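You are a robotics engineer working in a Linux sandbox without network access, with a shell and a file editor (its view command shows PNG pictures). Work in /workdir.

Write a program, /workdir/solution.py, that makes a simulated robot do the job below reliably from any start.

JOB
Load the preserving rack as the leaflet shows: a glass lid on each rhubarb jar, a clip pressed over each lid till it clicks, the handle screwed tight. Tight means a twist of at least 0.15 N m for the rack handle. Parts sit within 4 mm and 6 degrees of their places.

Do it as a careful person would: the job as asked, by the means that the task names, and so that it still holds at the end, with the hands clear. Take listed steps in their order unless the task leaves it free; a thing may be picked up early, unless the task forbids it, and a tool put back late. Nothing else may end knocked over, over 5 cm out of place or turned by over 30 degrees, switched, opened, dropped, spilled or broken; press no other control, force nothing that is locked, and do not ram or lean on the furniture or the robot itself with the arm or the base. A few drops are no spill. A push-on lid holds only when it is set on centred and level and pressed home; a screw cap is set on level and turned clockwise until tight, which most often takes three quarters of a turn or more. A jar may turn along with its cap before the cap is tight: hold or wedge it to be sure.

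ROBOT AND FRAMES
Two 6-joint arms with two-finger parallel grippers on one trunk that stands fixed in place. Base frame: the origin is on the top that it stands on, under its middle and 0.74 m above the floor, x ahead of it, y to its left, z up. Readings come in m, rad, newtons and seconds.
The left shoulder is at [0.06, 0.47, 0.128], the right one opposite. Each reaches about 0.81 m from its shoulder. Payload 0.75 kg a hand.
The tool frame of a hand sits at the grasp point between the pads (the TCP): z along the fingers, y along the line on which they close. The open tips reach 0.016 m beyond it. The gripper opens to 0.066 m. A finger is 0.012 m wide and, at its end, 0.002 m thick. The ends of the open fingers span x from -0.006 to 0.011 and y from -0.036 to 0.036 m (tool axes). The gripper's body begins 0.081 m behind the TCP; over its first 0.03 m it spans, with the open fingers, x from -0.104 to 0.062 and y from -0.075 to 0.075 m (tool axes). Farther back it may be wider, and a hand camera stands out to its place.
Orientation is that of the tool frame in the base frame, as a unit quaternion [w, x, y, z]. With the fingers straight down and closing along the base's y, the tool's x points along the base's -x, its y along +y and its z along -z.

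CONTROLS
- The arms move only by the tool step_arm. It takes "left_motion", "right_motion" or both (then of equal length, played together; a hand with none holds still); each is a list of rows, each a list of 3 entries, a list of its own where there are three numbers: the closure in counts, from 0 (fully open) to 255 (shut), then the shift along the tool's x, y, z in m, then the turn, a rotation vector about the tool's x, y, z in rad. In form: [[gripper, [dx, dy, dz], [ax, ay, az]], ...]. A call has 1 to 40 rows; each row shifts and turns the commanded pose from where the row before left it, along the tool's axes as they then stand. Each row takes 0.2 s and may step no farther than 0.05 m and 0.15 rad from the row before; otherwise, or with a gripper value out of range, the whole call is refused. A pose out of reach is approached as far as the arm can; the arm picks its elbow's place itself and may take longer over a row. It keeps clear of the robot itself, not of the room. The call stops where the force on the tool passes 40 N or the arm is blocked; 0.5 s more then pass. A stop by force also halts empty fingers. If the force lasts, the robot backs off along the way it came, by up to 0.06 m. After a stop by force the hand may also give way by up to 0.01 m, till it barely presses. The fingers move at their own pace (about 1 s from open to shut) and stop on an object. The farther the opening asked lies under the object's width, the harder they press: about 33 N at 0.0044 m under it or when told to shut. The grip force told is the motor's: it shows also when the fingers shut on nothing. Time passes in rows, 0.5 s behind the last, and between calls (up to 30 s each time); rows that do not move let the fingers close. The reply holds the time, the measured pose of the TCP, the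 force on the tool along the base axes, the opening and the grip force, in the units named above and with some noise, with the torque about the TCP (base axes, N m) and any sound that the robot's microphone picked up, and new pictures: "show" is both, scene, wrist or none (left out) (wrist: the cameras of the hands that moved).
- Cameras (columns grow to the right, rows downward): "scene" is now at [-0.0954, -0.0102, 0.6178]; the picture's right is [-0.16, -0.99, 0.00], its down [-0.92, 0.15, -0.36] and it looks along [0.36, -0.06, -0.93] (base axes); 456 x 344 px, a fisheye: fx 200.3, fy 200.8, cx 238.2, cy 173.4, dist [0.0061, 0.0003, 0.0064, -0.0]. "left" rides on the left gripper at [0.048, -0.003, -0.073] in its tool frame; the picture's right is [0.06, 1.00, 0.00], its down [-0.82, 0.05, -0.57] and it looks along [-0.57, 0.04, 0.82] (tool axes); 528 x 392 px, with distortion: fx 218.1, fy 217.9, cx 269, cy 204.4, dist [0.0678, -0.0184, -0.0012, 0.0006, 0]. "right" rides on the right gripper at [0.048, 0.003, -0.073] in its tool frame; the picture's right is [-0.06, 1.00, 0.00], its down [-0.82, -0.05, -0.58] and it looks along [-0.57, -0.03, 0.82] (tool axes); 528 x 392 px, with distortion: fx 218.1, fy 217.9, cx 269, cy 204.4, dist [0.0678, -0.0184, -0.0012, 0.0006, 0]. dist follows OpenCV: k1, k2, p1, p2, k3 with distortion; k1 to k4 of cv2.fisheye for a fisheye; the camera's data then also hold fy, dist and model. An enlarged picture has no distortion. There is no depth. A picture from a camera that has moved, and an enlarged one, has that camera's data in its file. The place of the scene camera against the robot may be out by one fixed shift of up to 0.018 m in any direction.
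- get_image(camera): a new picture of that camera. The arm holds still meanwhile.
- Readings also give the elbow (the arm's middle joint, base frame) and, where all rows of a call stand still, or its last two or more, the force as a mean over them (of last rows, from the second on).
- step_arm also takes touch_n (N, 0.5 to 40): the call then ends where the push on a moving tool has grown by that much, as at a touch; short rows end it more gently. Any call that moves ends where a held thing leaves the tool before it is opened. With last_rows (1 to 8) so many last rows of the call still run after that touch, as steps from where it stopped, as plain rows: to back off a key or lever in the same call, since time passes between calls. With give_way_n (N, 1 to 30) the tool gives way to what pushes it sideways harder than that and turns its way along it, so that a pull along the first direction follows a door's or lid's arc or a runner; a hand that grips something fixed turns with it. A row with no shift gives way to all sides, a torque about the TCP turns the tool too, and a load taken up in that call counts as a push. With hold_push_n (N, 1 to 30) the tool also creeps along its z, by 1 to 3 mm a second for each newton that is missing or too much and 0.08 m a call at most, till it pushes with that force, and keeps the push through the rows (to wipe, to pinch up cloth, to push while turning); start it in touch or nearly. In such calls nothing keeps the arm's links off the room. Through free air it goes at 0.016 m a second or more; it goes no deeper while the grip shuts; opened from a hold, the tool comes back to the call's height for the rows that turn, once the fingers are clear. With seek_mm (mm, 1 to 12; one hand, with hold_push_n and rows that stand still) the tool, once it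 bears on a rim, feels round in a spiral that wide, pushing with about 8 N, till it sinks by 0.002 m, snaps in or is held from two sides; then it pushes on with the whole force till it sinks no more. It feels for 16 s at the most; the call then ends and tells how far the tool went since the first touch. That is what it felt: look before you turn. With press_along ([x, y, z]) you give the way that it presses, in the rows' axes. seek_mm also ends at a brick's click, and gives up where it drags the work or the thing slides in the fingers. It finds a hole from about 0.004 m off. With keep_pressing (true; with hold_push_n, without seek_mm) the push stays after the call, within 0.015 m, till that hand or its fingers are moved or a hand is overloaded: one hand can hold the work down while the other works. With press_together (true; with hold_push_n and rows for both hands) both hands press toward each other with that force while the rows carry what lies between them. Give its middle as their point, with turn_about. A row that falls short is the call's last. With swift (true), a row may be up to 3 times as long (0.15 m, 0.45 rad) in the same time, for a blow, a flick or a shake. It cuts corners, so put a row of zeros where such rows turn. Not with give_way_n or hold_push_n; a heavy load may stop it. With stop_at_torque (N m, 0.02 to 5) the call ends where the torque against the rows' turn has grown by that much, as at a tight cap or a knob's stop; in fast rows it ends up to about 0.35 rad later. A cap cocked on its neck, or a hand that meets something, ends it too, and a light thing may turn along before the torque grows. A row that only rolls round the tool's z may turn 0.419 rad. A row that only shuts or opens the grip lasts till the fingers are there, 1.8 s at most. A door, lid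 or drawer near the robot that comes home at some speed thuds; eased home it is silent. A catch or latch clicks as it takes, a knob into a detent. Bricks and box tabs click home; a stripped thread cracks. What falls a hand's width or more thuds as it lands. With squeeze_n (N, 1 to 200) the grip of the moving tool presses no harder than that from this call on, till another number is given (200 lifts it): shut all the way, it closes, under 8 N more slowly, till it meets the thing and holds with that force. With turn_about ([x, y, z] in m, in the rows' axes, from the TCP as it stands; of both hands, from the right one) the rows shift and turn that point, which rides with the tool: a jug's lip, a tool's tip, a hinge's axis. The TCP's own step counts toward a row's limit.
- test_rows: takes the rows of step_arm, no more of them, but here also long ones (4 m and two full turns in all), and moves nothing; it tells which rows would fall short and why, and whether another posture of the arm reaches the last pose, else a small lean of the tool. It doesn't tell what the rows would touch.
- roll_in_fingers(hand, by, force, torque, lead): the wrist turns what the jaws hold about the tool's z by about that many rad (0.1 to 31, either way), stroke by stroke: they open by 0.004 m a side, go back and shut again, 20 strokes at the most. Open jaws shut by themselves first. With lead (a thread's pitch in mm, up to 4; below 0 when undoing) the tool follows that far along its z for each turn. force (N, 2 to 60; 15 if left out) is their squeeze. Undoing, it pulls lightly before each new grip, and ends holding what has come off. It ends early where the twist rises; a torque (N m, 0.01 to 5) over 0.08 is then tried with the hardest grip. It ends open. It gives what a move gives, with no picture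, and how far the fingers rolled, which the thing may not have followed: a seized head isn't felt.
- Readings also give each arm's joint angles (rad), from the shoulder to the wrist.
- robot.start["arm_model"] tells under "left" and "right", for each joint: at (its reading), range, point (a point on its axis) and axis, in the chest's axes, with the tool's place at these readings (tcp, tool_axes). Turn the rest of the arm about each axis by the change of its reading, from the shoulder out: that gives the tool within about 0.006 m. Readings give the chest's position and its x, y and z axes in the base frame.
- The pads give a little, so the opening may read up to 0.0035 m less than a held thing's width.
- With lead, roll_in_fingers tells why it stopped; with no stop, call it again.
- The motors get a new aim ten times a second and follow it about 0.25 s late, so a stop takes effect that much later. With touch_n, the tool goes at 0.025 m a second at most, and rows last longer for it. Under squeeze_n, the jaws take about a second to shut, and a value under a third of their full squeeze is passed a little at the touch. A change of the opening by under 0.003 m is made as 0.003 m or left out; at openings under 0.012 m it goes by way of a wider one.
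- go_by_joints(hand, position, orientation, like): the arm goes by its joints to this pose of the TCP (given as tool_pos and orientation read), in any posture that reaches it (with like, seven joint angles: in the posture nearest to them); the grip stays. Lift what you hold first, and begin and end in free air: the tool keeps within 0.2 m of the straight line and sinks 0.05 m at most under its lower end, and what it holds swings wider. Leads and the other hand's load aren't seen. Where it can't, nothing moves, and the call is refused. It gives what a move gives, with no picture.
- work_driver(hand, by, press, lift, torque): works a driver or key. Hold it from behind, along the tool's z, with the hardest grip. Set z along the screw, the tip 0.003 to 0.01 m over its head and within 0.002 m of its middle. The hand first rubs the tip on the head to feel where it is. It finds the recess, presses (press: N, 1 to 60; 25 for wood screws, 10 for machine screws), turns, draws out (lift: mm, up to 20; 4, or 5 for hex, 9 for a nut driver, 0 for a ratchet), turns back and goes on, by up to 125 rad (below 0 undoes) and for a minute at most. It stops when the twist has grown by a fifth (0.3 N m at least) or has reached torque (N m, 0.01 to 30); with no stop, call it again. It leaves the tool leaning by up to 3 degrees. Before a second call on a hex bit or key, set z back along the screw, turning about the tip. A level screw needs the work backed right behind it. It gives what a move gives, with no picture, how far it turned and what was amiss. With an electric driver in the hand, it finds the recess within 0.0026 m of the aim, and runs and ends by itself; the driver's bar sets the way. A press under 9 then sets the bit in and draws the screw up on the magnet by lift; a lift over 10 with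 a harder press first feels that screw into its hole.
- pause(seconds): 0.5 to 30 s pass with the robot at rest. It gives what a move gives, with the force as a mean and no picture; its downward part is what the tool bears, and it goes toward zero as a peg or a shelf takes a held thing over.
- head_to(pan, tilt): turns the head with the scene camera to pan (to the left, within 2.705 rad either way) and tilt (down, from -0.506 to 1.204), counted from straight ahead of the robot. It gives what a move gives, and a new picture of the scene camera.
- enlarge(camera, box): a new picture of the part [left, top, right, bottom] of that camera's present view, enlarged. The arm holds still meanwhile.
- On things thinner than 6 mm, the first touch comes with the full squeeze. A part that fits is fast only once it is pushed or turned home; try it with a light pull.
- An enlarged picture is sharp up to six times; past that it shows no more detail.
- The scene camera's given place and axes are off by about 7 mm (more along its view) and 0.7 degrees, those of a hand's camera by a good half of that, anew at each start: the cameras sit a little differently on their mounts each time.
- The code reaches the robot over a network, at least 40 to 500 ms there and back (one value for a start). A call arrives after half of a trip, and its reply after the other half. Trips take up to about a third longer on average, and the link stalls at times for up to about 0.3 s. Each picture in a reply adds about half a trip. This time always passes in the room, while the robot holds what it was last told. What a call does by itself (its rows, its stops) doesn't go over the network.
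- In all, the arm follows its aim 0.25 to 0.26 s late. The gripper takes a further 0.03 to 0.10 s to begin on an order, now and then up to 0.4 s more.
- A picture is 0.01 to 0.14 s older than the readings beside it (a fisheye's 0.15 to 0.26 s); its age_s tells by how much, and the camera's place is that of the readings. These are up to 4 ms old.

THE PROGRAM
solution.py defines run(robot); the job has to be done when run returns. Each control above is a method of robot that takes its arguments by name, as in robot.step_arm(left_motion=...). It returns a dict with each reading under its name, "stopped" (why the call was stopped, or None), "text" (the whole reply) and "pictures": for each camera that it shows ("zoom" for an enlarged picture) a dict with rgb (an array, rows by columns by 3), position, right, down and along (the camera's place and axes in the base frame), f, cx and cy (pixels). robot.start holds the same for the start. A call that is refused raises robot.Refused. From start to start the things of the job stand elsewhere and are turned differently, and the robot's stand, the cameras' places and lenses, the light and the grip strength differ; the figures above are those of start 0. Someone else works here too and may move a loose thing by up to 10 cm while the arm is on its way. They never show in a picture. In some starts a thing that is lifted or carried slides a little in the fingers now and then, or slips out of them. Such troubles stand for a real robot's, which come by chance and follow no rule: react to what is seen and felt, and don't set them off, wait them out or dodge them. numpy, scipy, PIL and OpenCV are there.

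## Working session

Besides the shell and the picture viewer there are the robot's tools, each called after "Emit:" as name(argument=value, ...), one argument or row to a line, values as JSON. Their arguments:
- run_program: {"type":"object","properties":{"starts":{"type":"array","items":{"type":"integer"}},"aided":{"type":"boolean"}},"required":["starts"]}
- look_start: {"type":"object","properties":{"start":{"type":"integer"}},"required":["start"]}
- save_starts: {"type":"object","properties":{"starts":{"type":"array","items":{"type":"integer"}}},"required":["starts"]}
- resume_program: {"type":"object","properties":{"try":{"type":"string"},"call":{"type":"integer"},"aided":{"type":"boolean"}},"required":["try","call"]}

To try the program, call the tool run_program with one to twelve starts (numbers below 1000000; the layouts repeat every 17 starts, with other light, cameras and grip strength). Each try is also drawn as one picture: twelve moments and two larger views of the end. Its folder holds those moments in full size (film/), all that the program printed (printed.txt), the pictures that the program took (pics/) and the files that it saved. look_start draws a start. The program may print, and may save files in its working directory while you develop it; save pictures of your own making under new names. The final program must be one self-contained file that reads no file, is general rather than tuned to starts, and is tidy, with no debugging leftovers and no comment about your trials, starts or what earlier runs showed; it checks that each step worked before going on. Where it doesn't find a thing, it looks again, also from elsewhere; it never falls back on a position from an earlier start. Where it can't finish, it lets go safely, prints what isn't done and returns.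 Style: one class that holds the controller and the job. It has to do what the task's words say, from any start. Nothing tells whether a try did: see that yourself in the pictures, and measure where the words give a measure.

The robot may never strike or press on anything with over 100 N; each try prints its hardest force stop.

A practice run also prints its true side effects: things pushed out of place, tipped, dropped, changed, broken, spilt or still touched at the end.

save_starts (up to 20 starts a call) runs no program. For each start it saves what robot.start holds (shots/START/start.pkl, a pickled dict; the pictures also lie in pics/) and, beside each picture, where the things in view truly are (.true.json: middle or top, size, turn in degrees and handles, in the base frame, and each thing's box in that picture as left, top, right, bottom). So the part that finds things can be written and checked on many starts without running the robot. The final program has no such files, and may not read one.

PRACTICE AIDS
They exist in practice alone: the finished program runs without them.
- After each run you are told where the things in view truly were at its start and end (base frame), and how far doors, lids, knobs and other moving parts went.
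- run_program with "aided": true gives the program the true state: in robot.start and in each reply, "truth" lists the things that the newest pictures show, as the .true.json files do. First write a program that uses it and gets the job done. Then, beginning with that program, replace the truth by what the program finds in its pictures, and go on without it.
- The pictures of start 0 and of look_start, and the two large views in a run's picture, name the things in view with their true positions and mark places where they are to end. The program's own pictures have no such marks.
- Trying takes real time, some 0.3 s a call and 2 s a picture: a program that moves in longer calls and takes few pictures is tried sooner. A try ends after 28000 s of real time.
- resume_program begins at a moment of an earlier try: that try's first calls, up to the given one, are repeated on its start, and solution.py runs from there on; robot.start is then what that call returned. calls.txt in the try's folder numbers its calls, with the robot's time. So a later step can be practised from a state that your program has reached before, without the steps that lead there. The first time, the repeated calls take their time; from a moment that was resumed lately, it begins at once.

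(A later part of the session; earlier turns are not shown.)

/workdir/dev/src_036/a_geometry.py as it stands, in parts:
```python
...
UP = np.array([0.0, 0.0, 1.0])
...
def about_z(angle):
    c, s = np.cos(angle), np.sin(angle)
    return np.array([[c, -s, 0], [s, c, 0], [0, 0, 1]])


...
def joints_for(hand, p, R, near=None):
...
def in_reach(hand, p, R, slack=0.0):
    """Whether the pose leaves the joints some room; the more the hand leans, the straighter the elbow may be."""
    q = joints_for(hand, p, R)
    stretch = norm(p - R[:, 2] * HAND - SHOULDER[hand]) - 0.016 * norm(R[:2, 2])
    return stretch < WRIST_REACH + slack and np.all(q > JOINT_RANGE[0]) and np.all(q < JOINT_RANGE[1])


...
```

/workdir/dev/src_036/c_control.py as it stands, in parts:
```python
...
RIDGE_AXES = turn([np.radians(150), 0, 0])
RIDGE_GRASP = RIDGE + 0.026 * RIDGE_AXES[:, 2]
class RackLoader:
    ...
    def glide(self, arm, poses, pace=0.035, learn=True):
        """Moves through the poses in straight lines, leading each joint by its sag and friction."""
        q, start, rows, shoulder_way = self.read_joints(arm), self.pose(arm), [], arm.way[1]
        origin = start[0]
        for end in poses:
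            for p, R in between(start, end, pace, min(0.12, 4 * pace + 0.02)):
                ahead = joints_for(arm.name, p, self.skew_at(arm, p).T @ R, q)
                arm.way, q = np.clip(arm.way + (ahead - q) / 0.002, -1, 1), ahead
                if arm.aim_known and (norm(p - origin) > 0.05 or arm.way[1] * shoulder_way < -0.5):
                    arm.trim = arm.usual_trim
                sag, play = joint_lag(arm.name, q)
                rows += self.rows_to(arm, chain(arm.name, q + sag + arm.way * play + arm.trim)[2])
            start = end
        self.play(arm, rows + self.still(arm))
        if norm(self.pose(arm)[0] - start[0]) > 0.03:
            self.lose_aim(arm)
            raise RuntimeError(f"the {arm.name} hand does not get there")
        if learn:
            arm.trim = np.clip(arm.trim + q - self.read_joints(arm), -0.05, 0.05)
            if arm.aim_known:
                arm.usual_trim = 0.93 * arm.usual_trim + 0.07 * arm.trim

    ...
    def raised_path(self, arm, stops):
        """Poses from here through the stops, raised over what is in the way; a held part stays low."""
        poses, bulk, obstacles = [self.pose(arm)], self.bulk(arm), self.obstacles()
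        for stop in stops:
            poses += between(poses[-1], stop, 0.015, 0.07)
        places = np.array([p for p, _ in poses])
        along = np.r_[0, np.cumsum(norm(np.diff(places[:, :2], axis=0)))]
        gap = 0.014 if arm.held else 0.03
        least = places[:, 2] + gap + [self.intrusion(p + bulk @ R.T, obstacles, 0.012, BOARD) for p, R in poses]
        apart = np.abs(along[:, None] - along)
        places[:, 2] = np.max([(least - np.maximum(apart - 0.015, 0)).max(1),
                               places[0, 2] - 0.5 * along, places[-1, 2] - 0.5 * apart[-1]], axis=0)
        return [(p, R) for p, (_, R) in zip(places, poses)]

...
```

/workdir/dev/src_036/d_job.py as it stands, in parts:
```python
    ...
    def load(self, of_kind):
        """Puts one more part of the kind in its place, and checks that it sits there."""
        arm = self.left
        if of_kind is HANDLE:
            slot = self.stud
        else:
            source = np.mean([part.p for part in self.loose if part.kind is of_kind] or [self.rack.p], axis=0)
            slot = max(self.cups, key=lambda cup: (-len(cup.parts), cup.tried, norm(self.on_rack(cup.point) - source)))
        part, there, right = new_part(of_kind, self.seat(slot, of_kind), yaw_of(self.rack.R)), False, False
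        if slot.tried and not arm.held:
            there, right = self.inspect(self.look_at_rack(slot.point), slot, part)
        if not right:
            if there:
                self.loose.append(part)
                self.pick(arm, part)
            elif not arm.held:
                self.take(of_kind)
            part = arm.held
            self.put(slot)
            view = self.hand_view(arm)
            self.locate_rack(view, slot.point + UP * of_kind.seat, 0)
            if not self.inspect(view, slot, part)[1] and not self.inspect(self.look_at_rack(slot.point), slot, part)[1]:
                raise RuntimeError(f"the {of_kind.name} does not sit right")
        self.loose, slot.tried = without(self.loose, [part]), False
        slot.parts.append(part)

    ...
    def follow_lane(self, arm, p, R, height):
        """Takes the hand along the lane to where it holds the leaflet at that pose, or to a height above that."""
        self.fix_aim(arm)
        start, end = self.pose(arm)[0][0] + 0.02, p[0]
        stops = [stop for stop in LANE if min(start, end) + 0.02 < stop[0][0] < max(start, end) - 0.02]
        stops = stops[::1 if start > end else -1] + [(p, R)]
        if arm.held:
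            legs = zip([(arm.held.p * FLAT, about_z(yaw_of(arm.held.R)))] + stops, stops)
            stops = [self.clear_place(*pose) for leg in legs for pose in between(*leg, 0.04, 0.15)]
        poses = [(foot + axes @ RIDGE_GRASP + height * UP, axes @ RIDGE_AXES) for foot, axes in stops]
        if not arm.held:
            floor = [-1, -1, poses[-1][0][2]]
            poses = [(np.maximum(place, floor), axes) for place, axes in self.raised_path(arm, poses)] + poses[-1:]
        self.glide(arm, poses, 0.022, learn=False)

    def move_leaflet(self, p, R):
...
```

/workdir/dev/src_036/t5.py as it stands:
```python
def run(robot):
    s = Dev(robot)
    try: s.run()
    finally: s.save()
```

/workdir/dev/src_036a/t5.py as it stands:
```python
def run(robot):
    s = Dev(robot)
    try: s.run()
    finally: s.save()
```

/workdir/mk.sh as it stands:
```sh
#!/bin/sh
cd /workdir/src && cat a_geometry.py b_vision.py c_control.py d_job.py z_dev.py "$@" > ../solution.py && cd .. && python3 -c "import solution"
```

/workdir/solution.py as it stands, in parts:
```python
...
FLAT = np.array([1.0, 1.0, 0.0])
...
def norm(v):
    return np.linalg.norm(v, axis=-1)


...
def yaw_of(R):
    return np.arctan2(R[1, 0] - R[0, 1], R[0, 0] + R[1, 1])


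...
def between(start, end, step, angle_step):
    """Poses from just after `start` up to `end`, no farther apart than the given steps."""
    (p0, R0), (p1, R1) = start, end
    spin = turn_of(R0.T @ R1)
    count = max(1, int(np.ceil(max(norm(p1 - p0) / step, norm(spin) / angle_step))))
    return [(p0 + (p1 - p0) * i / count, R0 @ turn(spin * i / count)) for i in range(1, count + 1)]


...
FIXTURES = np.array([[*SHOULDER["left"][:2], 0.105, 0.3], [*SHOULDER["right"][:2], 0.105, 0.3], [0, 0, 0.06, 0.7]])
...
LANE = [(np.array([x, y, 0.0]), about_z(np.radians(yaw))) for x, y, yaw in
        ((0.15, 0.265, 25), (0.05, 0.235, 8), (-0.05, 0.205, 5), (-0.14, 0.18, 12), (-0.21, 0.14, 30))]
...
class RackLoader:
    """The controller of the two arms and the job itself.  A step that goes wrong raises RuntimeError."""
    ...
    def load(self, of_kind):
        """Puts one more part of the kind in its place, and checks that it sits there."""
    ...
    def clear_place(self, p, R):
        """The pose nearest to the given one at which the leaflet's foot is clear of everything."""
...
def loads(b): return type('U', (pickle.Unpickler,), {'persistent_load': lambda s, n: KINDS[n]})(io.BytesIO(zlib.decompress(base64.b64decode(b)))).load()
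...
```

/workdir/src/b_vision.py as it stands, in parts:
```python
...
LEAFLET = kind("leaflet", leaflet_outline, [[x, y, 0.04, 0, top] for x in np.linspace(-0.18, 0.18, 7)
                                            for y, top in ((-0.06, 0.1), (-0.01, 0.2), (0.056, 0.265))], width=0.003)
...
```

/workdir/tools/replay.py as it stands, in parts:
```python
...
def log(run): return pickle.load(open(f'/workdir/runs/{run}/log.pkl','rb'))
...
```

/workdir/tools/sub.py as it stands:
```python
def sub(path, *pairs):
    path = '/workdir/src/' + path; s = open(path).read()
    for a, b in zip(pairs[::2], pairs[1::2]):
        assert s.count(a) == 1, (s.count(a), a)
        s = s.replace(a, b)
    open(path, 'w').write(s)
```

```bash
cd /workdir; grep -nE "TROUBLE|place |leaflet q|error|survey|wide|STOPPED|heard: (thud|pop)" runs/036_start140/notes.txt | cut -c1-200; awk '$1>=775' runs/036_start140/notes.txt | grep -v screw | cut -c1-190 | tail -60
```

```text
5:8 leaflet q 0.46 [185.2 256.3  17.4] [42.5  1.3] 
38:40 survey 0.39 [372.2 104.7  -4.3] {'jar': 0, 'lid': 0, 'clip': 0, 'handle': 0}
44:42 wide [0.35, np.float64(0.22), np.float64(0.16), np.float64(0.13)] [0. 0. 0.]
46:42 TROUBLE the rack is not where it was ['take_stock', 'look_at_rack', 'locate_rack', 'locate']
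64:57 survey 0.49 [343.  184.  -13.8] {'jar': 0, 'lid': 0, 'clip': 0, 'handle': 0}
72:62 error [ 1.1  1.4 13.3]
253:214 wide [np.float64(0.42), np.float64(0.36), np.float64(0.07), np.float64(0.07)] [0. 0. 0.]
262:217 wide [np.float64(0.41), np.float64(0.39), np.float64(0.21), np.float64(0.12)] [0. 0. 0.]
278:227 wide [np.float64(0.43), np.float64(0.39), np.float64(0.21), np.float64(0.09)] [0. 0. 0.]
631:532 wide [np.float64(0.41), np.float64(0.34), np.float64(0.14), np.float64(0.1)] [0. 0. 0.]
893:781 place [-35.  15.   0.] 0.0
894:783 leaflet q 0.62 [-184.3  159.1    6.1] [28.8  1.3] 
899:789 STOPPED stopped in row 26 (left hand): the force on the tool passed its limit at 41 N (the readings are from after the stop); the commanded pose is now the measured one
900:789 TROUBLE stopped in row 26 (left hand): the force on the tool passed its limit at 41 N (the readings are from after the stop); the commanded pose is now the measured one ['return_leaflet', 'mov
909:800 place [-35.  15.   0.] 0.0
910:802 leaflet q 0.61 [ 42.7 246.6  18.5] [6.  4.4] 
922:818 leaflet q 0.60 [ 40.2 235.6  19. ] [9.6 3.9] 
923:818 TROUBLE the leaflet is not back in its place ['return_leaflet']
926:820 place [-35.  15.   0.] 0.0
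927:822 leaflet q 0.60 [ 42.3 236.4  19.9] [9.5 4.3] 
932:828 TROUBLE the left hand does not get there ['return_leaflet', 'move_leaflet', 'follow_lane', 'glide', 'glide']
933:829 STOPPED stopped in row 3 (left hand): the force on the tool passed its limit at 44 N (the readings are from after the stop); the commanded pose is now the measured one
934:829 TROUBLE stopped in row 3 (left hand): the force on the tool passed its limit at 44 N (the readings are from after the stop); the commanded pose is now the measured one ['withdraw', 'free_hands
775   glide l [ 1.3 -0.5 45. ] err [-0.2 -0.1  0.5] trim [ 1.2 -1.6 -0.8 -3.2 -1.7  9.5] F [ 0.9 -1.  -7.2]
777   glide l [-20.2   0.3  77.2] err [ 0.2 -0.5 -0.9] trim [ 3.4 -2.8 -3.7 -5.5  2.   8.4] F [  9.6 -10.2   5.8]
778 locate rack shift [-1.6  1.3  0.2] turn [-0.4 -0.3 -0.7] q 0.42 skew [-3.   2.1 -0. ]
778 locate rack shift [-1.6  1.3  0.2] turn [-0.4 -0.3 -0.7] q 0.42 skew [-3.   2.1 -0. ]
779 DONE tightening the handle t 1168
780   glide r [-1.6  1.4  0.8] err [ 0.1 -0.5 -0.2] trim [ 2.2 -5.1  0.2  1.1 -0.6 -0.5] F [10.5 -1.   5.3]
781   glide l [ 31.  270.5 -10.5] err [-1.6  0.3  0.2] trim [-0.6  6.1 -9.2 -2.   3.9  0.4] F [-8.3  0.3 -6.4]
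781 place [-35.  15.   0.] 0.0
783 leaflet q 0.62 [-184.3  159.1    6.1] [28.8  1.3] 
785   glide l [ 635.2 -192.3   63.2] err [ 1.4 -0.  -0.4] trim [ 1.  -1.6 -2.4 -3.3  0.4  3.8] F [-12.4  -5.8   7. ]
786   glide l [  8.1  34.9 -61.9] err [ 1.5  0.9 -0.5] trim [ 1.  -1.6 -2.4 -3.3  0.4  3.8] F [-12.6  -6.9   4.3]
787 grip leaflet 0.0026 30.0
788   glide l [ 0.  0. 36.] err [ 0.8  0.5 -1.9] trim [ 1.  -1.6 -2.4 -3.3  0.4  3.8] F [10.8  5.7 -9.6]
789 STOPPED stopped in row 26 (left hand): the force on the tool passed its limit at 41 N (the readings are from after the stop); the commanded pose is now the measured one
789 TROUBLE stopped in row 26 (left hand): the force on the tool passed its limit at 41 N (the readings are from after the stop); the commanded pose is now the measured one ['return_leaflet'
790   glide l [ 0.  0. -8.] err [-0.4 -1.9  6.8] trim [ 1.  -1.6 -2.4 -3.3  0.4  3.8] F [-4.6 -1.7 14.3]
791   glide l [  0.4   1.9 -14.8] err [ 0.7 -5.1 12.8] trim [ 1.  -1.6 -2.4 -3.3  0.4  3.8] F [-15.1   3.1  29.3]
791 lowered 53.0
793   glide l [-23.6  -6.9  37.7] err [ 0.3 -0.7  1.9] trim [-0.6 -5.6  6.3 -0.1 -1.3 11.4] F [ 3.1  1.2 -8.2]
795   glide l [  1.8  -0.6 -10.8] err [-0.3 -0.4  1.5] trim [ 6.9 -1.3  2.6 -4.7 -2.9  8.9] F [-4.4 -1.6  7.9]
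797   glide r [ 2.7  0.3 -0.5] err [ 0.6 -0.4 -3.3] trim [  3.2 -11.9  -3.3  -0.8   1.6   0.6] F [-9.   0.6 -6. ]
798   glide l [33.  39.4  8.1] err [ 1.1 -0.2  0.7] trim [ 1.4 -1.6 -2.  -3.4  0.1  4.1] F [-1.5 -4.9  7.9]
800   glide l [228.  166.9 -91.2] err [1.6 0.2 0. ] trim [-1.9 -9.   5.4  0.3 -3.1 -1.3] F [11.  -0.1  4.9]
800 place [-35.  15.   0.] 0.0
802 leaflet q 0.61 [ 42.7 246.6  18.5] [6.  4.4] 
804   glide l [ 246.3 -284.3   67.6] err [-0.8 -0.3  0.1] trim [ 1.2 -2.1 -1.5 -3.1 -0.1  3.8] F [-2.9 -0.9  7.5]
805   glide l [ 35.1  16.4 -61.3] err [-1.   0.7  0.7] trim [ 1.2 -2.1 -1.5 -3.1 -0.1  3.8] F [-0.2  3.8  4.8]
806 grip leaflet 0.0032 32.0
807   glide l [ 0.  0. 36.] err [-1.1 -0.4 -1.6] trim [ 1.2 -2.1 -1.5 -3.1 -0.1  3.8] F [ 4.4 -0.6 -8.9]
808   glide l [ 13.3 100.9  -0.8] err [ -0.3 -23.2  12.3] trim [ 1.2 -2.1 -1.5 -3.1 -0.1  3.8] F [-8.   1.8  9.6]
809   glide l [ 0.  0. -8.] err [ 0.  -1.3  7.4] trim [ 1.2 -2.1 -1.5 -3.1 -0.1  3.8] F [-9.2  0.5 19.2]
809 lowered 52.8
811   glide l [-23.3  -5.5  38.1] err [-0.7 -0.2 -0.5] trim [ 9.3  3.4 -5.5 -4.8  0.3  4.6] F [ 3.5 -1.4 -7.8]
813   glide l [ 0.  0. 40.] err [-0.6  1.4  0.5] trim [ 9.3  3.4 -5.5 -4.8  0.3  4.6] F [  3.8   2.9 -10.5]
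814   glide l [ 35.1  28.1 -35.5] err [0.6 0.6 0.3] trim [ 1.7 -1.7 -1.8 -3.2 -0.1  3.8] F [ 2.5 -3.   7.8]
816   glide l [227.6 166.1 -52. ] err [ 0.2  0.4 -0.9] trim [-3.4 -4.1 -2.3  2.5 -0.3 -0.6] F [10.6  1.   7.3]
818 leaflet q 0.60 [ 40.2 235.6  19. ] [9.6 3.9] 
818 TROUBLE the leaflet is not back in its place ['return_leaflet']
819   glide r [-3.5  0.4  2.8] err [ 0.5 -0.4 -1.4] trim [  3.4 -10.9   1.2  -0.9  -2.6   0.5] F [10.8 -0.1  4. ]
820   glide l [  0.3  -0.4 -37.8] err [ 0.  -0.2  0.7] trim [-3.8 -6.5  2.4  4.1 -6.2 -1.2] F [11.1  0.6  4.7]
820 place [-35.  15.   0.] 0.0
822 leaflet q 0.60 [ 42.3 236.4  19.9] [9.5 4.3] 
824   glide l [ 260.2 -282.8   66.7] err [-1.2 -0.4 -0.4] trim [ 1.  -2.2 -1.5 -2.3 -0.5  3.2] F [-3.9 -1.9  6.8]
825   glide l [ 34.4  18.5 -60.9] err [-0.7  0.1  1.3] trim [ 1.  -2.2 -1.5 -2.3 -0.5  3.2] F [-1.4  3.8  4.2]
826 grip leaflet 0.0031 32.0
827   glide l [ 0.  0. 36.] err [-1.1 -0.4 -1.3] trim [ 1.  -2.2 -1.5 -2.3 -0.5  3.2] F [  3.5   4.5 -11.3]
828 TROUBLE the left hand does not get there ['return_leaflet', 'move_leaflet', 'follow_lane', 'glide', 'glide']
829 STOPPED stopped in row 3 (left hand): the force on the tool passed its limit at 44 N (the readings are from after the stop); the commanded pose is now the measured one
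829 TROUBLE stopped in row 3 (left hand): the force on the tool passed its limit at 44 N (the readings are from after the stop); the commanded pose is now the measured one ['withdraw', 'free
830   glide l [ 0.  0. -8.] err [-0.2 -0.9  7.8] trim [ 1.  -2.2 -1.5 -2.3 -0.5  3.2] F [-7.1 -0.3 17.1]
830 lowered 50.9
832   glide l [-22.8  -5.5  38.4] err [ 0.2 -0.1  2.3] trim [-16.2  -5.4   8.9   9.3   1.8  -0.9] F [ 3.7  0.2 -8. ]
834   glide l [  2.3  -1.2 -11.4] err [-0.1 -0.6  0.7] trim [-0.9 -1.7  1.   1.8  1.2 -0.3] F [-0.8 -3.1  7. ]
```

View /workdir/runs/036_start140/film.png

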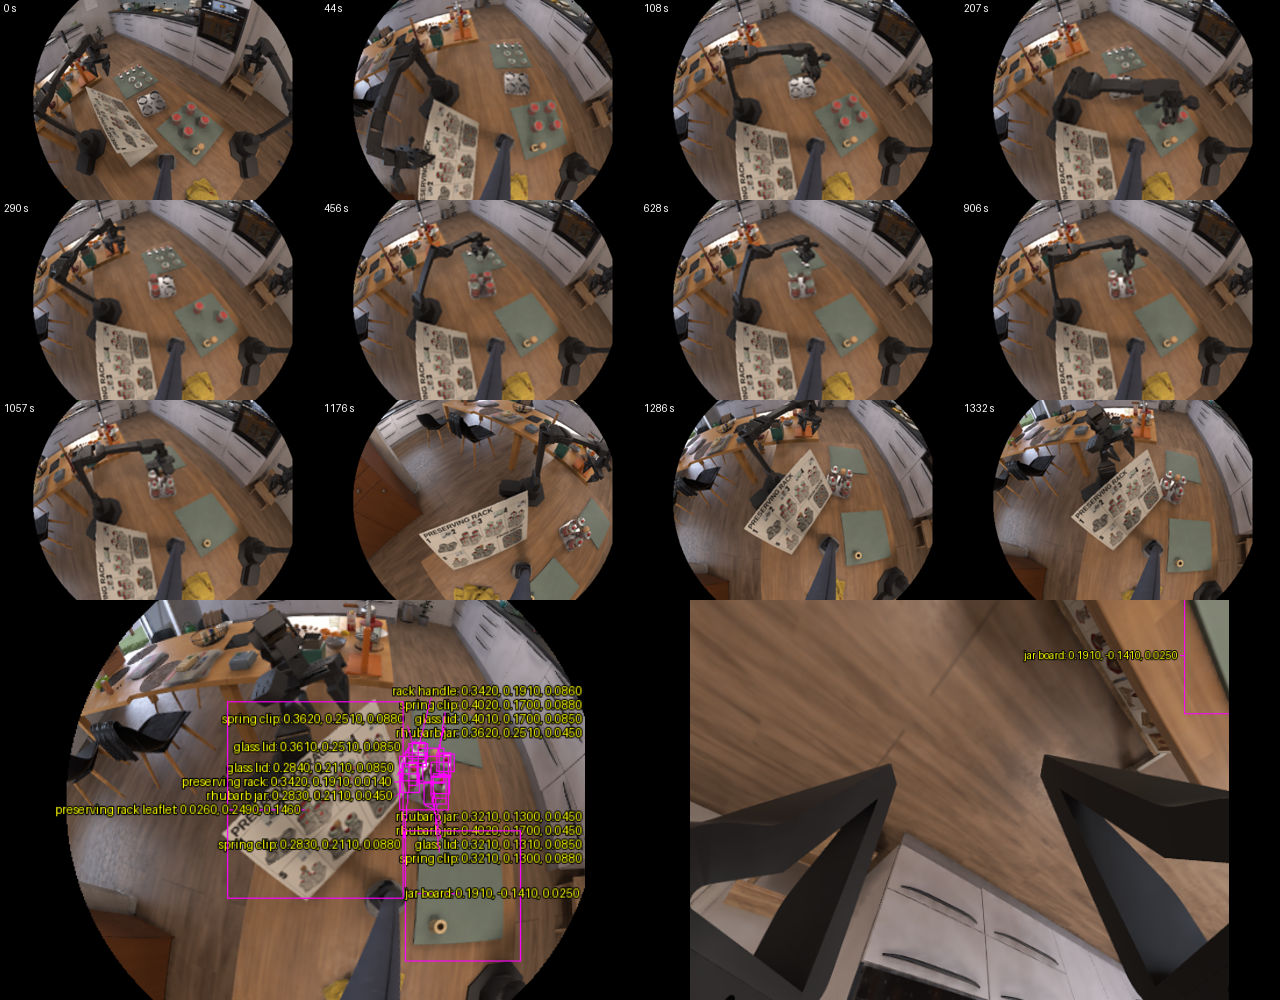

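```bash
cd /workdir; cat > tools/lane.py <<'E'
import sys; sys.path.insert(0,'/workdir/tools')
from replay import *
from solution import *
np.set_printoptions(precision=0,suppress=True)
def state(run,mark='tightening the handle'):
    m=pickle.load(open(f'/workdir/runs/{run}/marks.pkl','rb')); s=S.RackLoader.__new__(S.RackLoader); s.__dict__.update(S.loads(m[mark][1])); return s
def room(s,p,R):
    obstacles=np.vstack([s.obstacles(but=s.leaflet),FIXTURES]); local=(obstacles[:,:2]-p[:2])@R[:2,:2]
    r=norm(np.maximum(np.abs(local)-[.21,.096],0))-obstacles[:,2]; return r.min(),obstacles[r.argmin()]
if __name__=='__main__':
    s=state(sys.argv[1]); p,R=s.clear_place(*s.leaflet_home); print(s.leaflet_home[0]*1e3,np.degrees(yaw_of(s.leaflet_home[1])))
    stops=[st for st in LANE if -.184+.02<st[0][0]<p[0]-.02][::-1]+[(p,R)]
    for leg in zip([(s.leaflet.p*FLAT,s.leaflet.R)]+stops,stops):
        for pose in between(*leg,.04,.15):
            q,Q=s.clear_place(*pose); r,o=room(s,q,Q); print(pose[0][:2]*1e3,round(np.degrees(yaw_of(pose[1]))),'->',q[:2]*1e3,round(np.degrees(yaw_of(Q))),round(r*1e3),o*1e3)
E
python3 tools/lane.py 036_start140; python3 - <<'E'
import pickle,numpy as np
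L=pickle.load(open('/workdir/runs/036_start140/log.pkl','rb'))
for i in (787,788,789,790,807,808): print(i,L[i-1][0],len(L[i-1][1].get('left_motion',[])),L[i-1][2].get('left_tool_pos'),L[i-1][2].get('left_ft_force'),L[i-1][2].get('left_elbow'))
E
```

```text
[186. 258.   0.] 42.500810738757615
[-188.  153.] 24 -> [-188.  153.] 24 60 [  0.   0.  60. 700.]
[-164.  166.] 18 -> [-164.  166.] 18 52 [ 60. 470. 105. 300.]
[-140.  180.] 12 -> [-140.  180.] 12 48 [ 60. 470. 105. 300.]
[-110.  188.] 10 -> [-110.  188.] 10 48 [  0.   0.  60. 700.]
[-80. 197.] 7 -> [-80. 197.] 7 49 [  0.   0.  60. 700.]
[-50. 205.] 5 -> [-50. 205.] 5 53 [  0.   0.  60. 700.]
[-17. 215.] 6 -> [-17. 215.] 6 45 [ 60. 470. 105. 300.]
[ 17. 225.] 7 -> [ 17. 225.] 7 18 [281. 207.  33.  25.]
[ 50. 235.] 8 -> [ 20. 230.] 8 13 [281. 207.  33.  25.]
[ 70. 243.] 15 -> [ 20. 243.] 6 13 [281. 207.  33.  25.]
[ 91. 250.] 22 -> [ 91. 250.] 30 4 [ 60. 470. 105. 300.]
[111. 258.] 29 -> [136. 268.] 37 6 [ 60. 470. 105. 300.]
[131. 265.] 36 -> [131. 265.] 36 5 [281. 207.  33.  25.]
[151. 273.] 43 -> [151. 273.] 43 6 [ 60. 470. 105. 300.]
787 step_arm 1 [-0.2327, 0.175, 0.2402] [-8.5, -5.4, -0.2] [-0.024, 0.4211, 0.4181]
788 step_arm 5 [-0.2329, 0.1741, 0.2743] [10.8, 5.7, -9.6] [-0.0261, 0.4201, 0.417]
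789 step_arm 28 [0.0936, 0.2954, 0.2945] [0.8, -1.4, 0.6] [0.123, 0.6641, 0.3557]
790 step_arm 4 [0.0917, 0.2955, 0.2933] [-4.6, -1.7, 14.3] [0.1261, 0.666, 0.3529]
807 step_arm 5 [0.021, 0.2945, 0.2813] [4.4, -0.6, -8.9] [0.203, 0.6029, 0.363]
808 step_arm 11 [0.0996, 0.2995, 0.2928] [-8.0, 1.8, 9.6] [0.1041, 0.672, 0.3531]
```

```bash
cd /workdir; for r in 139 86 148 151; do echo == $r; c=$(grep TROUBLE runs/036_start$r/notes.txt | head -1 | cut -d' ' -f1); awk -v c=$c '$1>=c-5 && $1<=c+3' runs/036_start$r/notes.txt | cut -c1-230; done
```

```text
== 139
445   glide l [-0.1 -0.  -4.1] err [-0.1 -0.2  3.2] trim [-3.1  2.  -2.7  3.   4.5  1.6] F [ 13.9 -17.2   5.5]
446   glide l [ 0.1  0.2 -5.7] err [ 0.3 -0.3  5. ] trim [-3.1  2.  -2.7  3.   4.5  1.6] F [ 4.5 -5.5  8.5]
446 lowered 0.9
447 pressed 14 False
448 TEXT heard: snap
448 pressed 22 True
450 TROUBLE the left hand does not get there ['load', 'put', 'let_go', 'glide', 'glide']
452   glide l [ 1.4  0.9 45. ] err [ 0.3 -1.  -0.5] trim [  0.4 -14.1  25.7  -1.  -15.8  -2.7] F [-15.1  18.5  -8.1]
== 86
248   glide l [ 0.1  1.2 45. ] err [1.  0.7 2.2] trim [-4.2  0.7 -6.4  4.5  5.4 -6. ] F [-0.4 -0.8 -7.1]
249 locate rack shift [-0.2  0.5 -0.1] turn [0.2 0.1 0.1] q 0.47 skew [-0.7 -0.8 -0. ]
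249 locate rack shift [-0.2  0.5 -0.1] turn [0.2 0.1 0.1] q 0.47 skew [-0.7 -0.8 -0. ]
249 locate lid shift [ 0.8  0.1 -1.2] turn [ 0.3 -0.2  0. ] q 0.60 skew [-0.6 -0.9 -0. ]
249 inspect lid [ 0.8  0.1 -1.2] [ 0.8  0.1 -1.2] [  0.4 -80.7] 0.6 
250 DONE lid 1 t 382
251   glide l [230.9 268.4 -58.3] err [-0.9  2.1  0.1] trim [ -4.9   7.  -25.5   0.6  14.6  -3.3] F [-22.7   6.8  -4. ]
252 locate lid shift [-25.1  21.5   2.9] turn [ 0.  0. -0.] q 0.05 skew [-0.6 -0.9 -0. ]
252 TROUBLE the lid is not where it was ['load', 'take', 'pick', 'reach_for', 'locate']
253   glide r [-3.8  3.7  1.7] err [-0.3  0.6 -0.6] trim [-1.2 -7.   1.8  1.2 -5.6 -0.2] F [10.6 -0.8  3.2]
254   glide l [-229.9  181.5  151.3] err [3.1 2.1 0.5] trim [-10.1  -9.4  -1.1   4.1   7.3 -11.6] F [10.  -1.4  1.9]
== 148
273   glide l [ 1.5 -1.1  2.2] err [ 0.6 -0.2  3.5] trim [ -1.6  14.3 -33.5  -3.2  19.    0.6] F [-20.   14.4  -2.2]
274   glide l [-0.6  0.2 -3.5] err [-0.4 -0.7  0.2] trim [ -0.7  14.4 -32.6  -2.9  16.1   1.4] F [ 18.4 -11.5   0.8]
275 grip lid 0.0546 20.0
276   glide l [ 0.  0. 16.] err [ 0.1  0.2 -2.8] trim [ -1.3   7.2 -27.1  -1.8  14.2   2.5] F [-1.6  1.5 -7.4]
277 held lid shift [ 0.1  1.  -0.3] turn [-0.5  0.   0.2] q 0.63 skew [-1.6 -2.  -0. ]
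278 STOPPED stopped in row 11 (left hand): the held thing left the tool; the commanded pose is now the measured one
278 TROUBLE the lid slipped out of the fingers ['load', 'put', 'hover', 'travel', 'glide', 'glide', 'play']
280   glide l [-15.4   0.8  42.3] err [ 1.5 -0.6  8.8] trim [-2.5 15.5 -6.8  7.  -0.2 -3.8] F [-1.  -1.2 -6.8]
== 151
79   glide l [-2.1 -0.2 -2.4] err [0.3 0.8 0.8] trim [ -1.    3.4 -11.1  -1.5   7.1   7.1] F [  4.9 -24.1   1.4]
80 grip jar 0.055 5.0
81   glide l [ 0.  0. 16.] err [-1.   0.3 -2.8] trim [ -0.6   0.7 -14.9  -3.8   6.8   8.9] F [-1.1  3.2 -8.8]
82 held jar shift [-0.3  0.6 -0.1] turn [-0.2  0.1  0. ] q 0.48 skew [-1.  0. -0.]
83   glide l [ 53.1 344.1  23.2] err [ 0.5  1.1 -2.1] trim [-3.5 -5.5 -5.3  3.2  2.   0.1] F [-7.7  6.4 -4.5]
84 held jar shift [38.  -2.5 -3.9] turn [ 1.6 40.2 -0.7] q 0.27 skew [-1.  0. -0.]
84 TROUBLE the jar has shifted in the fingers ['load', 'put', 'hover', 'check_grasp']
85   glide l [ 0.  0. 15.] err [ 0.4  1.9 -3.2] trim [ -0.7   1.1 -10.    0.9   4.8   1.1] F [ -1.1  -0.7 -10. ]
86   glide l [ 102.4 -235.3  -17.6] err [-0.  -1.1 -3.3] trim [ 3.6 -6.7 -8.1 -6.7 -0.8 13.9] F [-4.1 11.9 -0.3]
87 held jar shift [-0.1  0.5 -0.1] turn [-0.2 -0.1  0. ] q 0.38 skew [-1.  0. -0.]
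```

```bash
cd /workdir; python3 - <<'E'
import pickle,numpy as np
np.set_printoptions(precision=1,suppress=True,linewidth=200)
L=pickle.load(open('/workdir/runs/036_start139/log.pkl','rb'))
for i in range(444,456):
    c,k,r,_=L[i-1]; rows=k.get('left_motion',[])
    print(i,c,len(rows),{a:b for a,b in k.items() if 'motion' not in a},np.array(r.get('left_tool_pos',[0]))*1e3,r.get('left_ft_force'),r.get('left_opening'),r.get('left_joint angles'),np.sum([x[1] for x in rows],0)*1e3 if rows else '')
print(L[447][2]['text'][-600:]); print(L[449][2]['text'][-600:])
E
awk '$1>=450 && $1<=490' runs/036_start139/notes.txt | grep -vE "glide|found" | cut -c1-200; grep -c "heard: snap" runs/036_start139/notes.txt
```

```text
444 step_arm 2 {} [390.9  55.6 121.6] [13.7, -16.0, 3.0] 0.0189 [0.862, 0.705, 0.0, 0.859, 0.093, 1.628, 0.33] [-0.2  0.2  2.5]
445 step_arm 3 {} [390.6  55.7 120.7] [13.9, -17.2, 5.5] 0.0189 [0.862, 0.702, 0.0, 0.866, 0.093, 1.621, 0.33] [-0.2  0.2  2.5]
446 step_arm 3 {} [390.7  55.3 120. ] [4.5, -5.5, 8.5] 0.0189 [0.862, 0.698, 0.0, 0.876, 0.094, 1.607, 0.335] [-0.9  1.2 15.5]
447 step_arm 10 {'hold_push_n': 14, 'press_along': [-0.026048776516559943, 0.01194071268313614, 0.999589355997056]} [391.2  54.4 119.4] [8.2, -8.9, 19.8] 0.0189 [0.862, 0.684, 0.0, 0.902, 0.094, 1.58, 0.335] [0. 0. 0.]
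448 step_arm 10 {'hold_push_n': 22, 'press_along': [-0.009392864882480211, 0.019901005956298127, 0.9997578327031135]} [391.6  54.  116.5] [6.1, -6.9, 27.9] 0.0189 [0.862, 0.668, 0.0, 0.941, 0.094, 1.536, 0.332] [0. 0. 0.]
449 step_arm 1 {} [387.8  48.1 115.7] [7.4, -13.7, 25.4] 0.0354 [0.874, 0.668, 0.0, 0.942, 0.098, 1.524, 0.332] [0. 0. 0.]
450 step_arm 6 {} [384.6  49.8 128.7] [-14.2, 16.8, -5.9] 0.0359 [0.878, 0.707, 0.0, 0.833, 0.094, 1.649, 0.335] [  1.3 -10.7 -37.9]
451 step_arm 1 {} [385.5  49.3 128.1] [-10.9, 13.4, -3.9] 0.0529 [0.878, 0.717, 0.0, 0.813, 0.093, 1.663, 0.337] [0. 0. 0.]
452 step_arm 6 {} [386.4  47.9 172.6] [-15.1, 18.5, -8.1] 0.0529 [0.88, 0.785, 0.0, 0.539, 0.091, 1.876, 0.349] [  2.1  -3.4 -43.8]
453 go_by_joints 0 {'hand': 'left', 'position': [0.3864, 0.0479, 0.18460000000000001], 'orientation': [-0.049, 0.274, 0.96, -0.019]} [386.1  48.4 176.6] [-14.9, 17.2, -8.1] 0.0529 [0.88, 0.829, 0.0, 0.442, 0.093, 1.946, 0.353] 
454 step_arm 2 {} [385.8  48.1 172.5] [16.6, -21.5, 8.3] 0.0529 [0.88, 0.761, 0.0, 0.585, 0.096, 1.845, 0.354] [  2.9   1.4 -14.3]
455 step_arm 1 {} [385.5  49.3 172.8] [-2.8, 2.8, -7.0] 0.0659 [0.878, 0.761, 0.0, 0.583, 0.096, 1.85, 0.354] [0. 0. 0.]
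ow: [0.211, 0.2931, 0.3271]
right_tool_pos: [0.3597, -0.4706, 0.2405]
right_orientation: [0.01, 0.001, 1.0, 0.022]
right_ft_force: [-0.8, -0.4, 0.3]
right_mean force: [-0.48, -0.22, 0.49]
right_wrist_torque: [0.02, 0.09, 0.04]
right_opening: 0.0659
right_finger_force: 0.0
right_joint angles: [-0.031, -0.208, 0.0, 1.759, 0.044, 1.574, -0.028]
right_elbow: [0.0559, -0.47, 0.4339]
left joints allow a turn about the tool's z of: [3.316, -2.618]
chest position: [0.0002, -0.0001, 0.1281]
chest axes: [[1.0, 0.0, 0.0003], [0.0, 1.0, 0.0], [-0.0003, 0.0, 1.0]]
head pan, tilt: [0.302, 1.051]
heard: snap
les: [0.878, 0.707, 0.0, 0.833, 0.094, 1.649, 0.335]
left_elbow: [0.213, 0.2849, 0.318]
right_tool_pos: [0.3598, -0.4706, 0.2405]
right_orientation: [0.01, 0.001, 1.0, 0.022]
right_ft_force: [-0.1, 0.0, 1.3]
right_wrist_torque: [0.03, 0.1, 0.03]
right_opening: 0.0659
right_finger_force: 0.1
right_joint angles: [-0.031, -0.208, 0.0, 1.759, 0.044, 1.574, -0.028]
right_elbow: [0.0559, -0.47, 0.4339]
left joints allow a turn about the tool's z of: [3.316, -2.618]
chest position: [0.0002, -0.0001, 0.1281]
chest axes: [[1.0, 0.0, 0.0], [0.0, 1.0, 0.0], [0.0, 0.0, 1.0]]
head pan, tilt: [0.302, 1.051]
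468 survey 0.45 [379.1 117.7  -7. ] {'jar': 0, 'lid': 0, 'clip': 1, 'handle': 0}
471 survey 0.45 [379.1 117.7  -7. ] {'jar': 0, 'lid': 0, 'clip': 1, 'handle': 0}
474 survey 0.45 [379.1 117.7  -7. ] {'jar': 0, 'lid': 0, 'clip': 1, 'handle': 0}
477 survey 0.45 [379.1 117.7  -7. ] {'jar': 0, 'lid': 0, 'clip': 1, 'handle': 0}
479 locate rack shift [-6.1 -2.1  6.9] turn [ 0.1  0.3 -0.6] q 0.46 skew [ 4.2 -1.   0. ]
479 locate rack shift [-6.1 -2.1  6.9] turn [ 0.1  0.3 -0.6] q 0.46 skew [ 4.2 -1.   0. ]
480 lens 0.67 [0.4 1.8 7.9]
482 locate rack shift [-0.2 -0.1 -0.6] turn [ 0.1  0.1 -0.2] q 0.47 skew [ 4.3 -1.1  0. ]
482 locate rack shift [-0.2 -0.1 -0.6] turn [ 0.1  0.1 -0.2] q 0.47 skew [ 4.3 -1.1  0. ]
482 error [-5.7 -2.5  6.3]
484 locate rack shift [-0.2  2.5  2. ] turn [-0.9 -0.3 -2.3] q 0.36 skew [ 4.3 -1.2  0. ]
484 locate rack shift [-0.   0.  -0.1] turn [ 0.2  0.3 -0. ] q 0.35 skew [ 4.3 -1.2  0. ]
484 locate rack shift [ 13.5 -10.2  -2.4] turn [-0.6 -0.6 10. ] q 0.28 skew [ 4.3 -1.2  0. ]
484 locate rack shift [-5.4  0.6  2.7] turn [-0.6  0.4 -2.5] q 0.17 skew [ 4.3 -1.2  0. ]
484 wide [np.float64(0.42), np.float64(0.35), np.float64(0.28), np.float64(0.17)] [0. 0. 0.]
484 locate rack shift [-0.2  2.5  2. ] turn [-0.9 -0.3 -2.3] q 0.36 skew [ 4.3 -1.2  0. ]
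484 locate clip shift [-0.  -0.1 -0.8] turn [ 0.5  0.1 -1.2] q 0.54 skew [ 4.5 -0.7 -0. ]
484 inspect clip [-0.  -0.1 -0.8] [-0.  -0.1 -0.8] [0.5 1.2] 0.54 
485 DONE clip 2 t 806
487 locate clip shift [6.1 0.3 5.3] turn [ 0.4 -0.2 -1.6] q 0.54 skew [ 4.5 -0.7 -0. ]
489 locate clip shift [ 1.8  0.5 -0.1] turn [ 0.4 -0.5 -0. ] q 0.56 skew [ 4.3 -0.6 -0. ]
4
```

```bash
cd /workdir; cat > /tmp/l2.py <<'E'
import sys; sys.path.insert(0,'/workdir/tools')
from lane import *
np.set_printoptions(precision=2,suppress=True)
for p,R in LANE+[(np.array([x,y,0.]),about_z(np.radians(a))) for x,y,a in ((.14,.245,38),(.26,.34,40),(.2,.27,50),(.151,.273,43),(.28,.36,50))]:
    print(p[:2],round(np.degrees(yaw_of(R))),end=': ')
    for h in (0.04,0.08,0.12,0.14,0.18):
        P=p+R@RIDGE_GRASP+h*UP; A=R@RIDGE_AXES; print(h,bool(in_reach('left',P,A)),joints_for('left',P,A)[[1,2,4]],end=' ')
    print()
s=state('036_start140')
obstacles=np.vstack([s.obstacles(but=s.leaflet),FIXTURES]); obstacles=obstacles[obstacles[:,3]>0.035]
xs=np.arange(-.05,.2,.005); ys=np.arange(.15,.35,.0025); an=np.radians(np.arange(-10,60,1.5))
G=np.stack(np.meshgrid(xs,ys,indexing='ij'),-1); Rm=[]
for a in an:
    local=(obstacles[:,:2]-G[:,:,None])@about_z(a)[:2,:2]; Rm.append((norm(np.maximum(np.abs(local)-[.21,.096],0))-obstacles[:,2]).min(-1))
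Rm=np.array(Rm)
for i,x in enumerate(xs[::2]):
    k,j=np.unravel_index(Rm[:,2*i].argmax(),Rm[:,2*i].shape); print(round(x*1e3),round(ys[j]*1e3),round(np.degrees(an[k])),round(Rm[k,2*i,j]*1e3,1),end=' | ')
from scipy import ndimage
for t in np.arange(-.02,.012,.002):
    lab,_=ndimage.label(Rm>t,np.ones((3,3,3))); a=lab[np.abs(an-.09).argmin(),0,np.abs(ys-.205).argmin()]; b=lab[np.abs(an-.75).argmin(),np.abs(xs-.151).argmin(),np.abs(ys-.273).argmin()]; print(round(t*1e3),a==b and a>0,end='; ')
E
python3 /tmp/l2.py
```

```text
[0.15 0.27] 25: 0.04 True [-0.92  2.16  1.38] 0.08 True [-0.87  2.01  1.48] 0.12 True [-0.81  1.84  1.59] 0.14 True [-0.77  1.74  1.65] 0.18 True [-0.69  1.55  1.76] 
[0.05 0.23] 8: 0.04 True [-0.86  2.15  1.38] 0.08 True [-0.82  1.99  1.49] 0.12 True [-0.76  1.82  1.6 ] 0.14 True [-0.73  1.73  1.66] 0.18 True [-0.65  1.53  1.77] 
[-0.05  0.2 ] 5: 0.04 True [-0.61  2.03  1.38] 0.08 True [-0.58  1.88  1.5 ] 0.12 True [-0.54  1.71  1.61] 0.14 True [-0.51  1.62  1.67] 0.18 True [-0.44  1.42  1.79] 
[-0.14  0.18] 12: 0.04 True [-0.28  1.78  1.45] 0.08 True [-0.26  1.63  1.57] 0.12 True [-0.22  1.46  1.69] 0.14 True [-0.2   1.36  1.75] 0.18 True [-0.13  1.13  1.89] 
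[-0.21  0.14] 30: 0.04 True [0.14 1.31 1.67] 0.08 True [0.17 1.13 1.79] 0.12 True [0.23 0.9  1.94] 0.14 True [0.29 0.74 2.02] 0.18 False [0.44 0.34 2.23] 
[0.14 0.24] 38: 0.04 True [-0.81  2.13  1.43] 0.08 True [-0.77  1.97  1.54] 0.12 True [-0.72  1.8   1.65] 0.14 True [-0.69  1.71  1.7 ] 0.18 True [-0.61  1.51  1.82] 
[0.26 0.34] 40: 0.04 True [-0.82  2.13  1.42] 0.08 True [-0.78  1.97  1.53] 0.12 True [-0.73  1.81  1.64] 0.14 True [-0.69  1.71  1.69] 0.18 True [-0.62  1.52  1.81] 
[0.2  0.27] 50: 0.04 True [-0.82  2.13  1.39] 0.08 True [-0.77  1.97  1.5 ] 0.12 True [-0.72  1.8   1.61] 0.14 True [-0.69  1.71  1.67] 0.18 True [-0.61  1.51  1.78] 
[0.15 0.27] 43: 0.04 True [-0.88  2.15  1.5 ] 0.08 True [-0.83  1.99  1.6 ] 0.12 True [-0.78  1.82  1.71] 0.14 True [-0.74  1.73  1.76] 0.18 True [-0.66  1.54  1.87] 
[0.28 0.36] 50: 0.04 True [-0.82  2.13  1.38] 0.08 True [-0.77  1.97  1.49] 0.12 True [-0.72  1.8   1.6 ] 0.14 True [-0.69  1.71  1.65] 0.18 True [-0.61  1.52  1.77] 
-50 220 -6 58.2 | -40 223 -8 58.1 | -30 220 -7 58.1 | -20 220 -8 58.1 | -10 223 -6 51.5 | 0 233 -8 42.6 | 10 240 -8 33.9 | 20 248 -10 25.1 | 30 253 -10 16.3 | 40 260 -10 7.7 | 50 223 30 5.5 | 60 230 30 5.8 | 70 235 30 6.1 | 80 245 29 5.5 | 90 248 30 5.9 | 100 253 30 6.0 | 110 258 32 5.7 | 120 263 32 6.8 | 130 265 35 7.1 | 140 263 41 8.1 | 150 273 40 8.6 | 160 278 42 8.5 | 170 288 41 8.6 | 180 298 38 8.5 | 190 305 41 8.7 | -20 True; -18 True; -16 True; -14 True; -12 True; -10 True; -8 True; -6 True; -4 True; -2 True; 0 True; 2 True; 4 True; 6 False; 8 False; 10 False; 
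```

```bash
cd /workdir; cat > /tmp/l3.py <<'E'
import sys,glob; sys.path.insert(0,'/workdir/tools')
from lane import *
for d in sorted(glob.glob('/workdir/runs/03[1236]_*')):
    run=d.split('/')[-1]
    try:
        m=pickle.load(open(d+'/marks.pkl','rb')); s=state(run,[k for k in m if 'tight' in k][0])
    except Exception as e: continue
    p,R=s.clear_place(*s.leaflet_home); ob=s.obstacles(but=s.leaflet); ob=ob[ob[:,3]>.035]
    stops=[st for st in LANE if -.2+.02<st[0][0]<p[0]-.02][::-1]+[(p,R)]; rs=[]
    for leg in zip([(s.leaflet.p*FLAT,s.leaflet.R)]+stops,stops):
        for q,Q in between(*leg,.01,.04):
            local=(ob[:,:2]-q[:2])@Q[:2,:2]; rs.append((norm(np.maximum(np.abs(local)-[.21,.096],0))-ob[:,2]).min())
    print(run[4:],round(min(rs)*1e3),round(rs[-1]*1e3),end=' | ')
E
python3 /tmp/l3.py; grep -h lowered runs/036*/notes.txt | awk '$1<20 || $1>700' | awk '{printf "%s:%s ",$1,$3}'
```

```text
start102 16 62 | start105 18 62 | start112 15 38 | start77 -15 24 | start88 25 74 | start90 17 37 | start91 3 57 | start94 -12 19 | start97 32 45 | start108 2 55 | start111 -13 16 | start114 26 37 | start115 27 68 | start116 11 52 | start119 16 62 | start122 20 65 | start123 38 64 | start129 15 42 | start131 27 45 | start132 28 41 | start139 19 70 | start140 -29 11 | start145 -10 23 | start146 17 39 | start148 30 44 | start149 27 69 | start151 42 82 | start69 4 18 | start86 6 32 | 853:2.9 791:53.0 809:52.8 830:50.9 830:-4.9 783:-2.1 804:-2.9 766:-5.3 839:-2.2 748:-4.7 828:-5.4 
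```

```bash
cd /workdir/src; python3 - <<'E'
import sys; sys.path.insert(0,'../tools')
from sub import sub
sub('d_job.py',
"""        if not arm.held:
            floor = [-1, -1, poses[-1][0][2]]
            poses = [(np.maximum(place, floor), axes) for place, axes in self.raised_path(arm, poses)] + poses[-1:]
        self.glide(arm, poses, 0.022, learn=False)
""",
"""        floor = [-1, -1, poses[-1][0][2]]
        path = [(np.maximum(place, floor), axes) for place, axes in self.raised_path(arm, poses)]
        self.glide(arm, path + poses[-1:], 0.022, learn=False)
""")
sub('c_control.py',
"gap = 0.014 if arm.held else 0.03", "gap = 0.014 if arm.held and arm.held.kind is not LEAFLET else 0.03",
"        if norm(self.pose(arm)[0] - start[0]) > 0.03:", "        if norm(self.pose(arm)[0] - start[0]) > (0.03 if arm.aim_known else 0.045):")
E
cd ..; ./mk.sh t5.py; cat > /tmp/l4.py <<'E'
import sys,glob; sys.path.insert(0,'/workdir/tools')
from lane import *
for d in sorted(glob.glob('/workdir/runs/03[126]_*')):
    run=d.split('/')[-1]
    try:
        m=pickle.load(open(d+'/marks.pkl','rb')); s=state(run,[k for k in m if 'tight' in k][0])
    except Exception as e: continue
    p,R=s.clear_place(*s.leaflet_home); arm=s.left; L=s.leaflet
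    arm.held,L.grasp=L,(-RIDGE_AXES.T@RIDGE_GRASP,RIDGE_AXES.T); P=(L.p+L.R@RIDGE_GRASP+.036*UP,L.R@RIDGE_AXES)
    s.pose=lambda a:P; s.fix_aim=lambda a:None; s.opening=lambda a:.003; out=[]; s.glide=lambda a,poses,*x,**k:out.extend(poses)
    s.follow_lane(arm,p,R,.04); ob=s.obstacles(but=L); rs=[];fx=[];H=[]
    for q,Q in out:
        Q=Q@RIDGE_AXES.T; q=q-Q@RIDGE_GRASP; H.append(q[2])
        for o,lst in ((ob,rs),(FIXTURES,fx)):
            local=(o[:,:2]-q[:2])@Q[:2,:2]; r=norm(np.maximum(np.abs(local)-[.21,.096],0))-o[:,2]; lst.append(np.maximum(r,q[2]-o[:,3]).min())
    print(run[9:],'room',round(min(rs)*1e3),'fix',round(min(fx)*1e3),'H',round(max(H)*1e3),len(out),all(in_reach('left',*x) for x in out),end=' | ')
    if '140' in run: print(); print(np.array(H)*1e3); print(np.array([x[0][0] for x in out])*1e3)
E
python3 /tmp/l4.py
```

```text
102 room 14 fix -7 H 40 41 True | 105 room 14 fix 16 H 40 47 True | 112 room 16 fix 21 H 40 46 True | 77 room 7 fix 12 H 55 48 True | 88 room 20 fix 14 H 42 50 True | 90 room 17 fix 18 H 48 47 True | 91 room 13 fix 13 H 40 44 True | 94 room 8 fix 14 H 56 41 True | 97 room 28 fix 18 H 40 44 True | 108 room 11 fix 13 H 40 41 True | 111 room 14 fix 12 H 55 40 True | 114 room 21 fix 17 H 40 41 True | 115 room 23 fix -5 H 40 44 True | 116 room 13 fix 16 H 40 49 True | 119 room 14 fix -2 H 40 40 True | 122 room 16 fix 17 H 40 47 True | 123 room 34 fix 19 H 40 44 True | 139 room 15 fix 13 H 40 43 True | 140 room 11 fix 3 H 140 41 True | 
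[ 40.  40.  40.  40.  40.  40.  40.  40.  40.  40.  40.  40.  40.  40.  40.  42.  53.  64.  75.  86.  98. 109. 120. 128. 128. 128. 140. 140. 140. 140. 140. 140. 140. 140. 125. 123. 123. 123. 123.
 123.  40.]
[-233. -224. -214. -205. -196. -186. -177. -168. -158. -149. -138. -128. -117. -107.  -96.  -85.  -75.  -64.  -54.  -43.  -32.  -21.  -10.    1.   11.   14.   16.   23.   31.   38.   46.   54.   61.
   69.   82.   96.  110.  106.  114.  122.  122.]
145 room 7 fix 15 H 55 45 True | 146 room 13 fix 21 H 42 46 True | 148 room 25 fix 16 H 40 44 True | 149 room 23 fix -7 H 40 41 True | 151 room 27 fix 1 H 40 42 True | 69 room 16 fix 16 H 54 44 True | 86 room 18 fix 16 H 52 47 True | 
```

```bash
cd /workdir/src; python3 - <<'E'
import sys; sys.path.insert(0,'../tools')
from sub import sub
sub('d_job.py',
"        self.glide(arm, path + poses[-1:], 0.022, learn=False)\n",
"        self.glide(arm, path if arm.held else path + poses[-1:], 0.022, learn=False)\n",
'''"""Takes the hand along the lane to where it holds the leaflet at that pose, or to a height above that."""''',
'''"""Takes the hand along the lane to where it holds the leaflet at that pose, but at least so much higher."""''')
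E
cd ..; ./mk.sh t5.py; mkdir -p dev/src_037 && cp src/*.py dev/src_037/; timeout 500 python3 tools/fake.py 3 2>&1 | tail -7 | cut -c1-200
```

```text
At 726 s: the handle does not go home.
At 812 s: the handle does not go home.
At 897 s: the handle does not go home.
At 983 s: the handle does not go home.
Not done: setting the handle on, tightening the handle.
time 1067.3000000000725 29 rows out of reach [(71, 'left', array([ 0.2, -0.1,  0.1]), array([-1.2,  0.8,  0.6,  0. ,  1.7,  0. ])), (72, 'left', array([ 0.2, -0.1,  0.1]), array([-1.2,  0.8,  0.6,  0.
```

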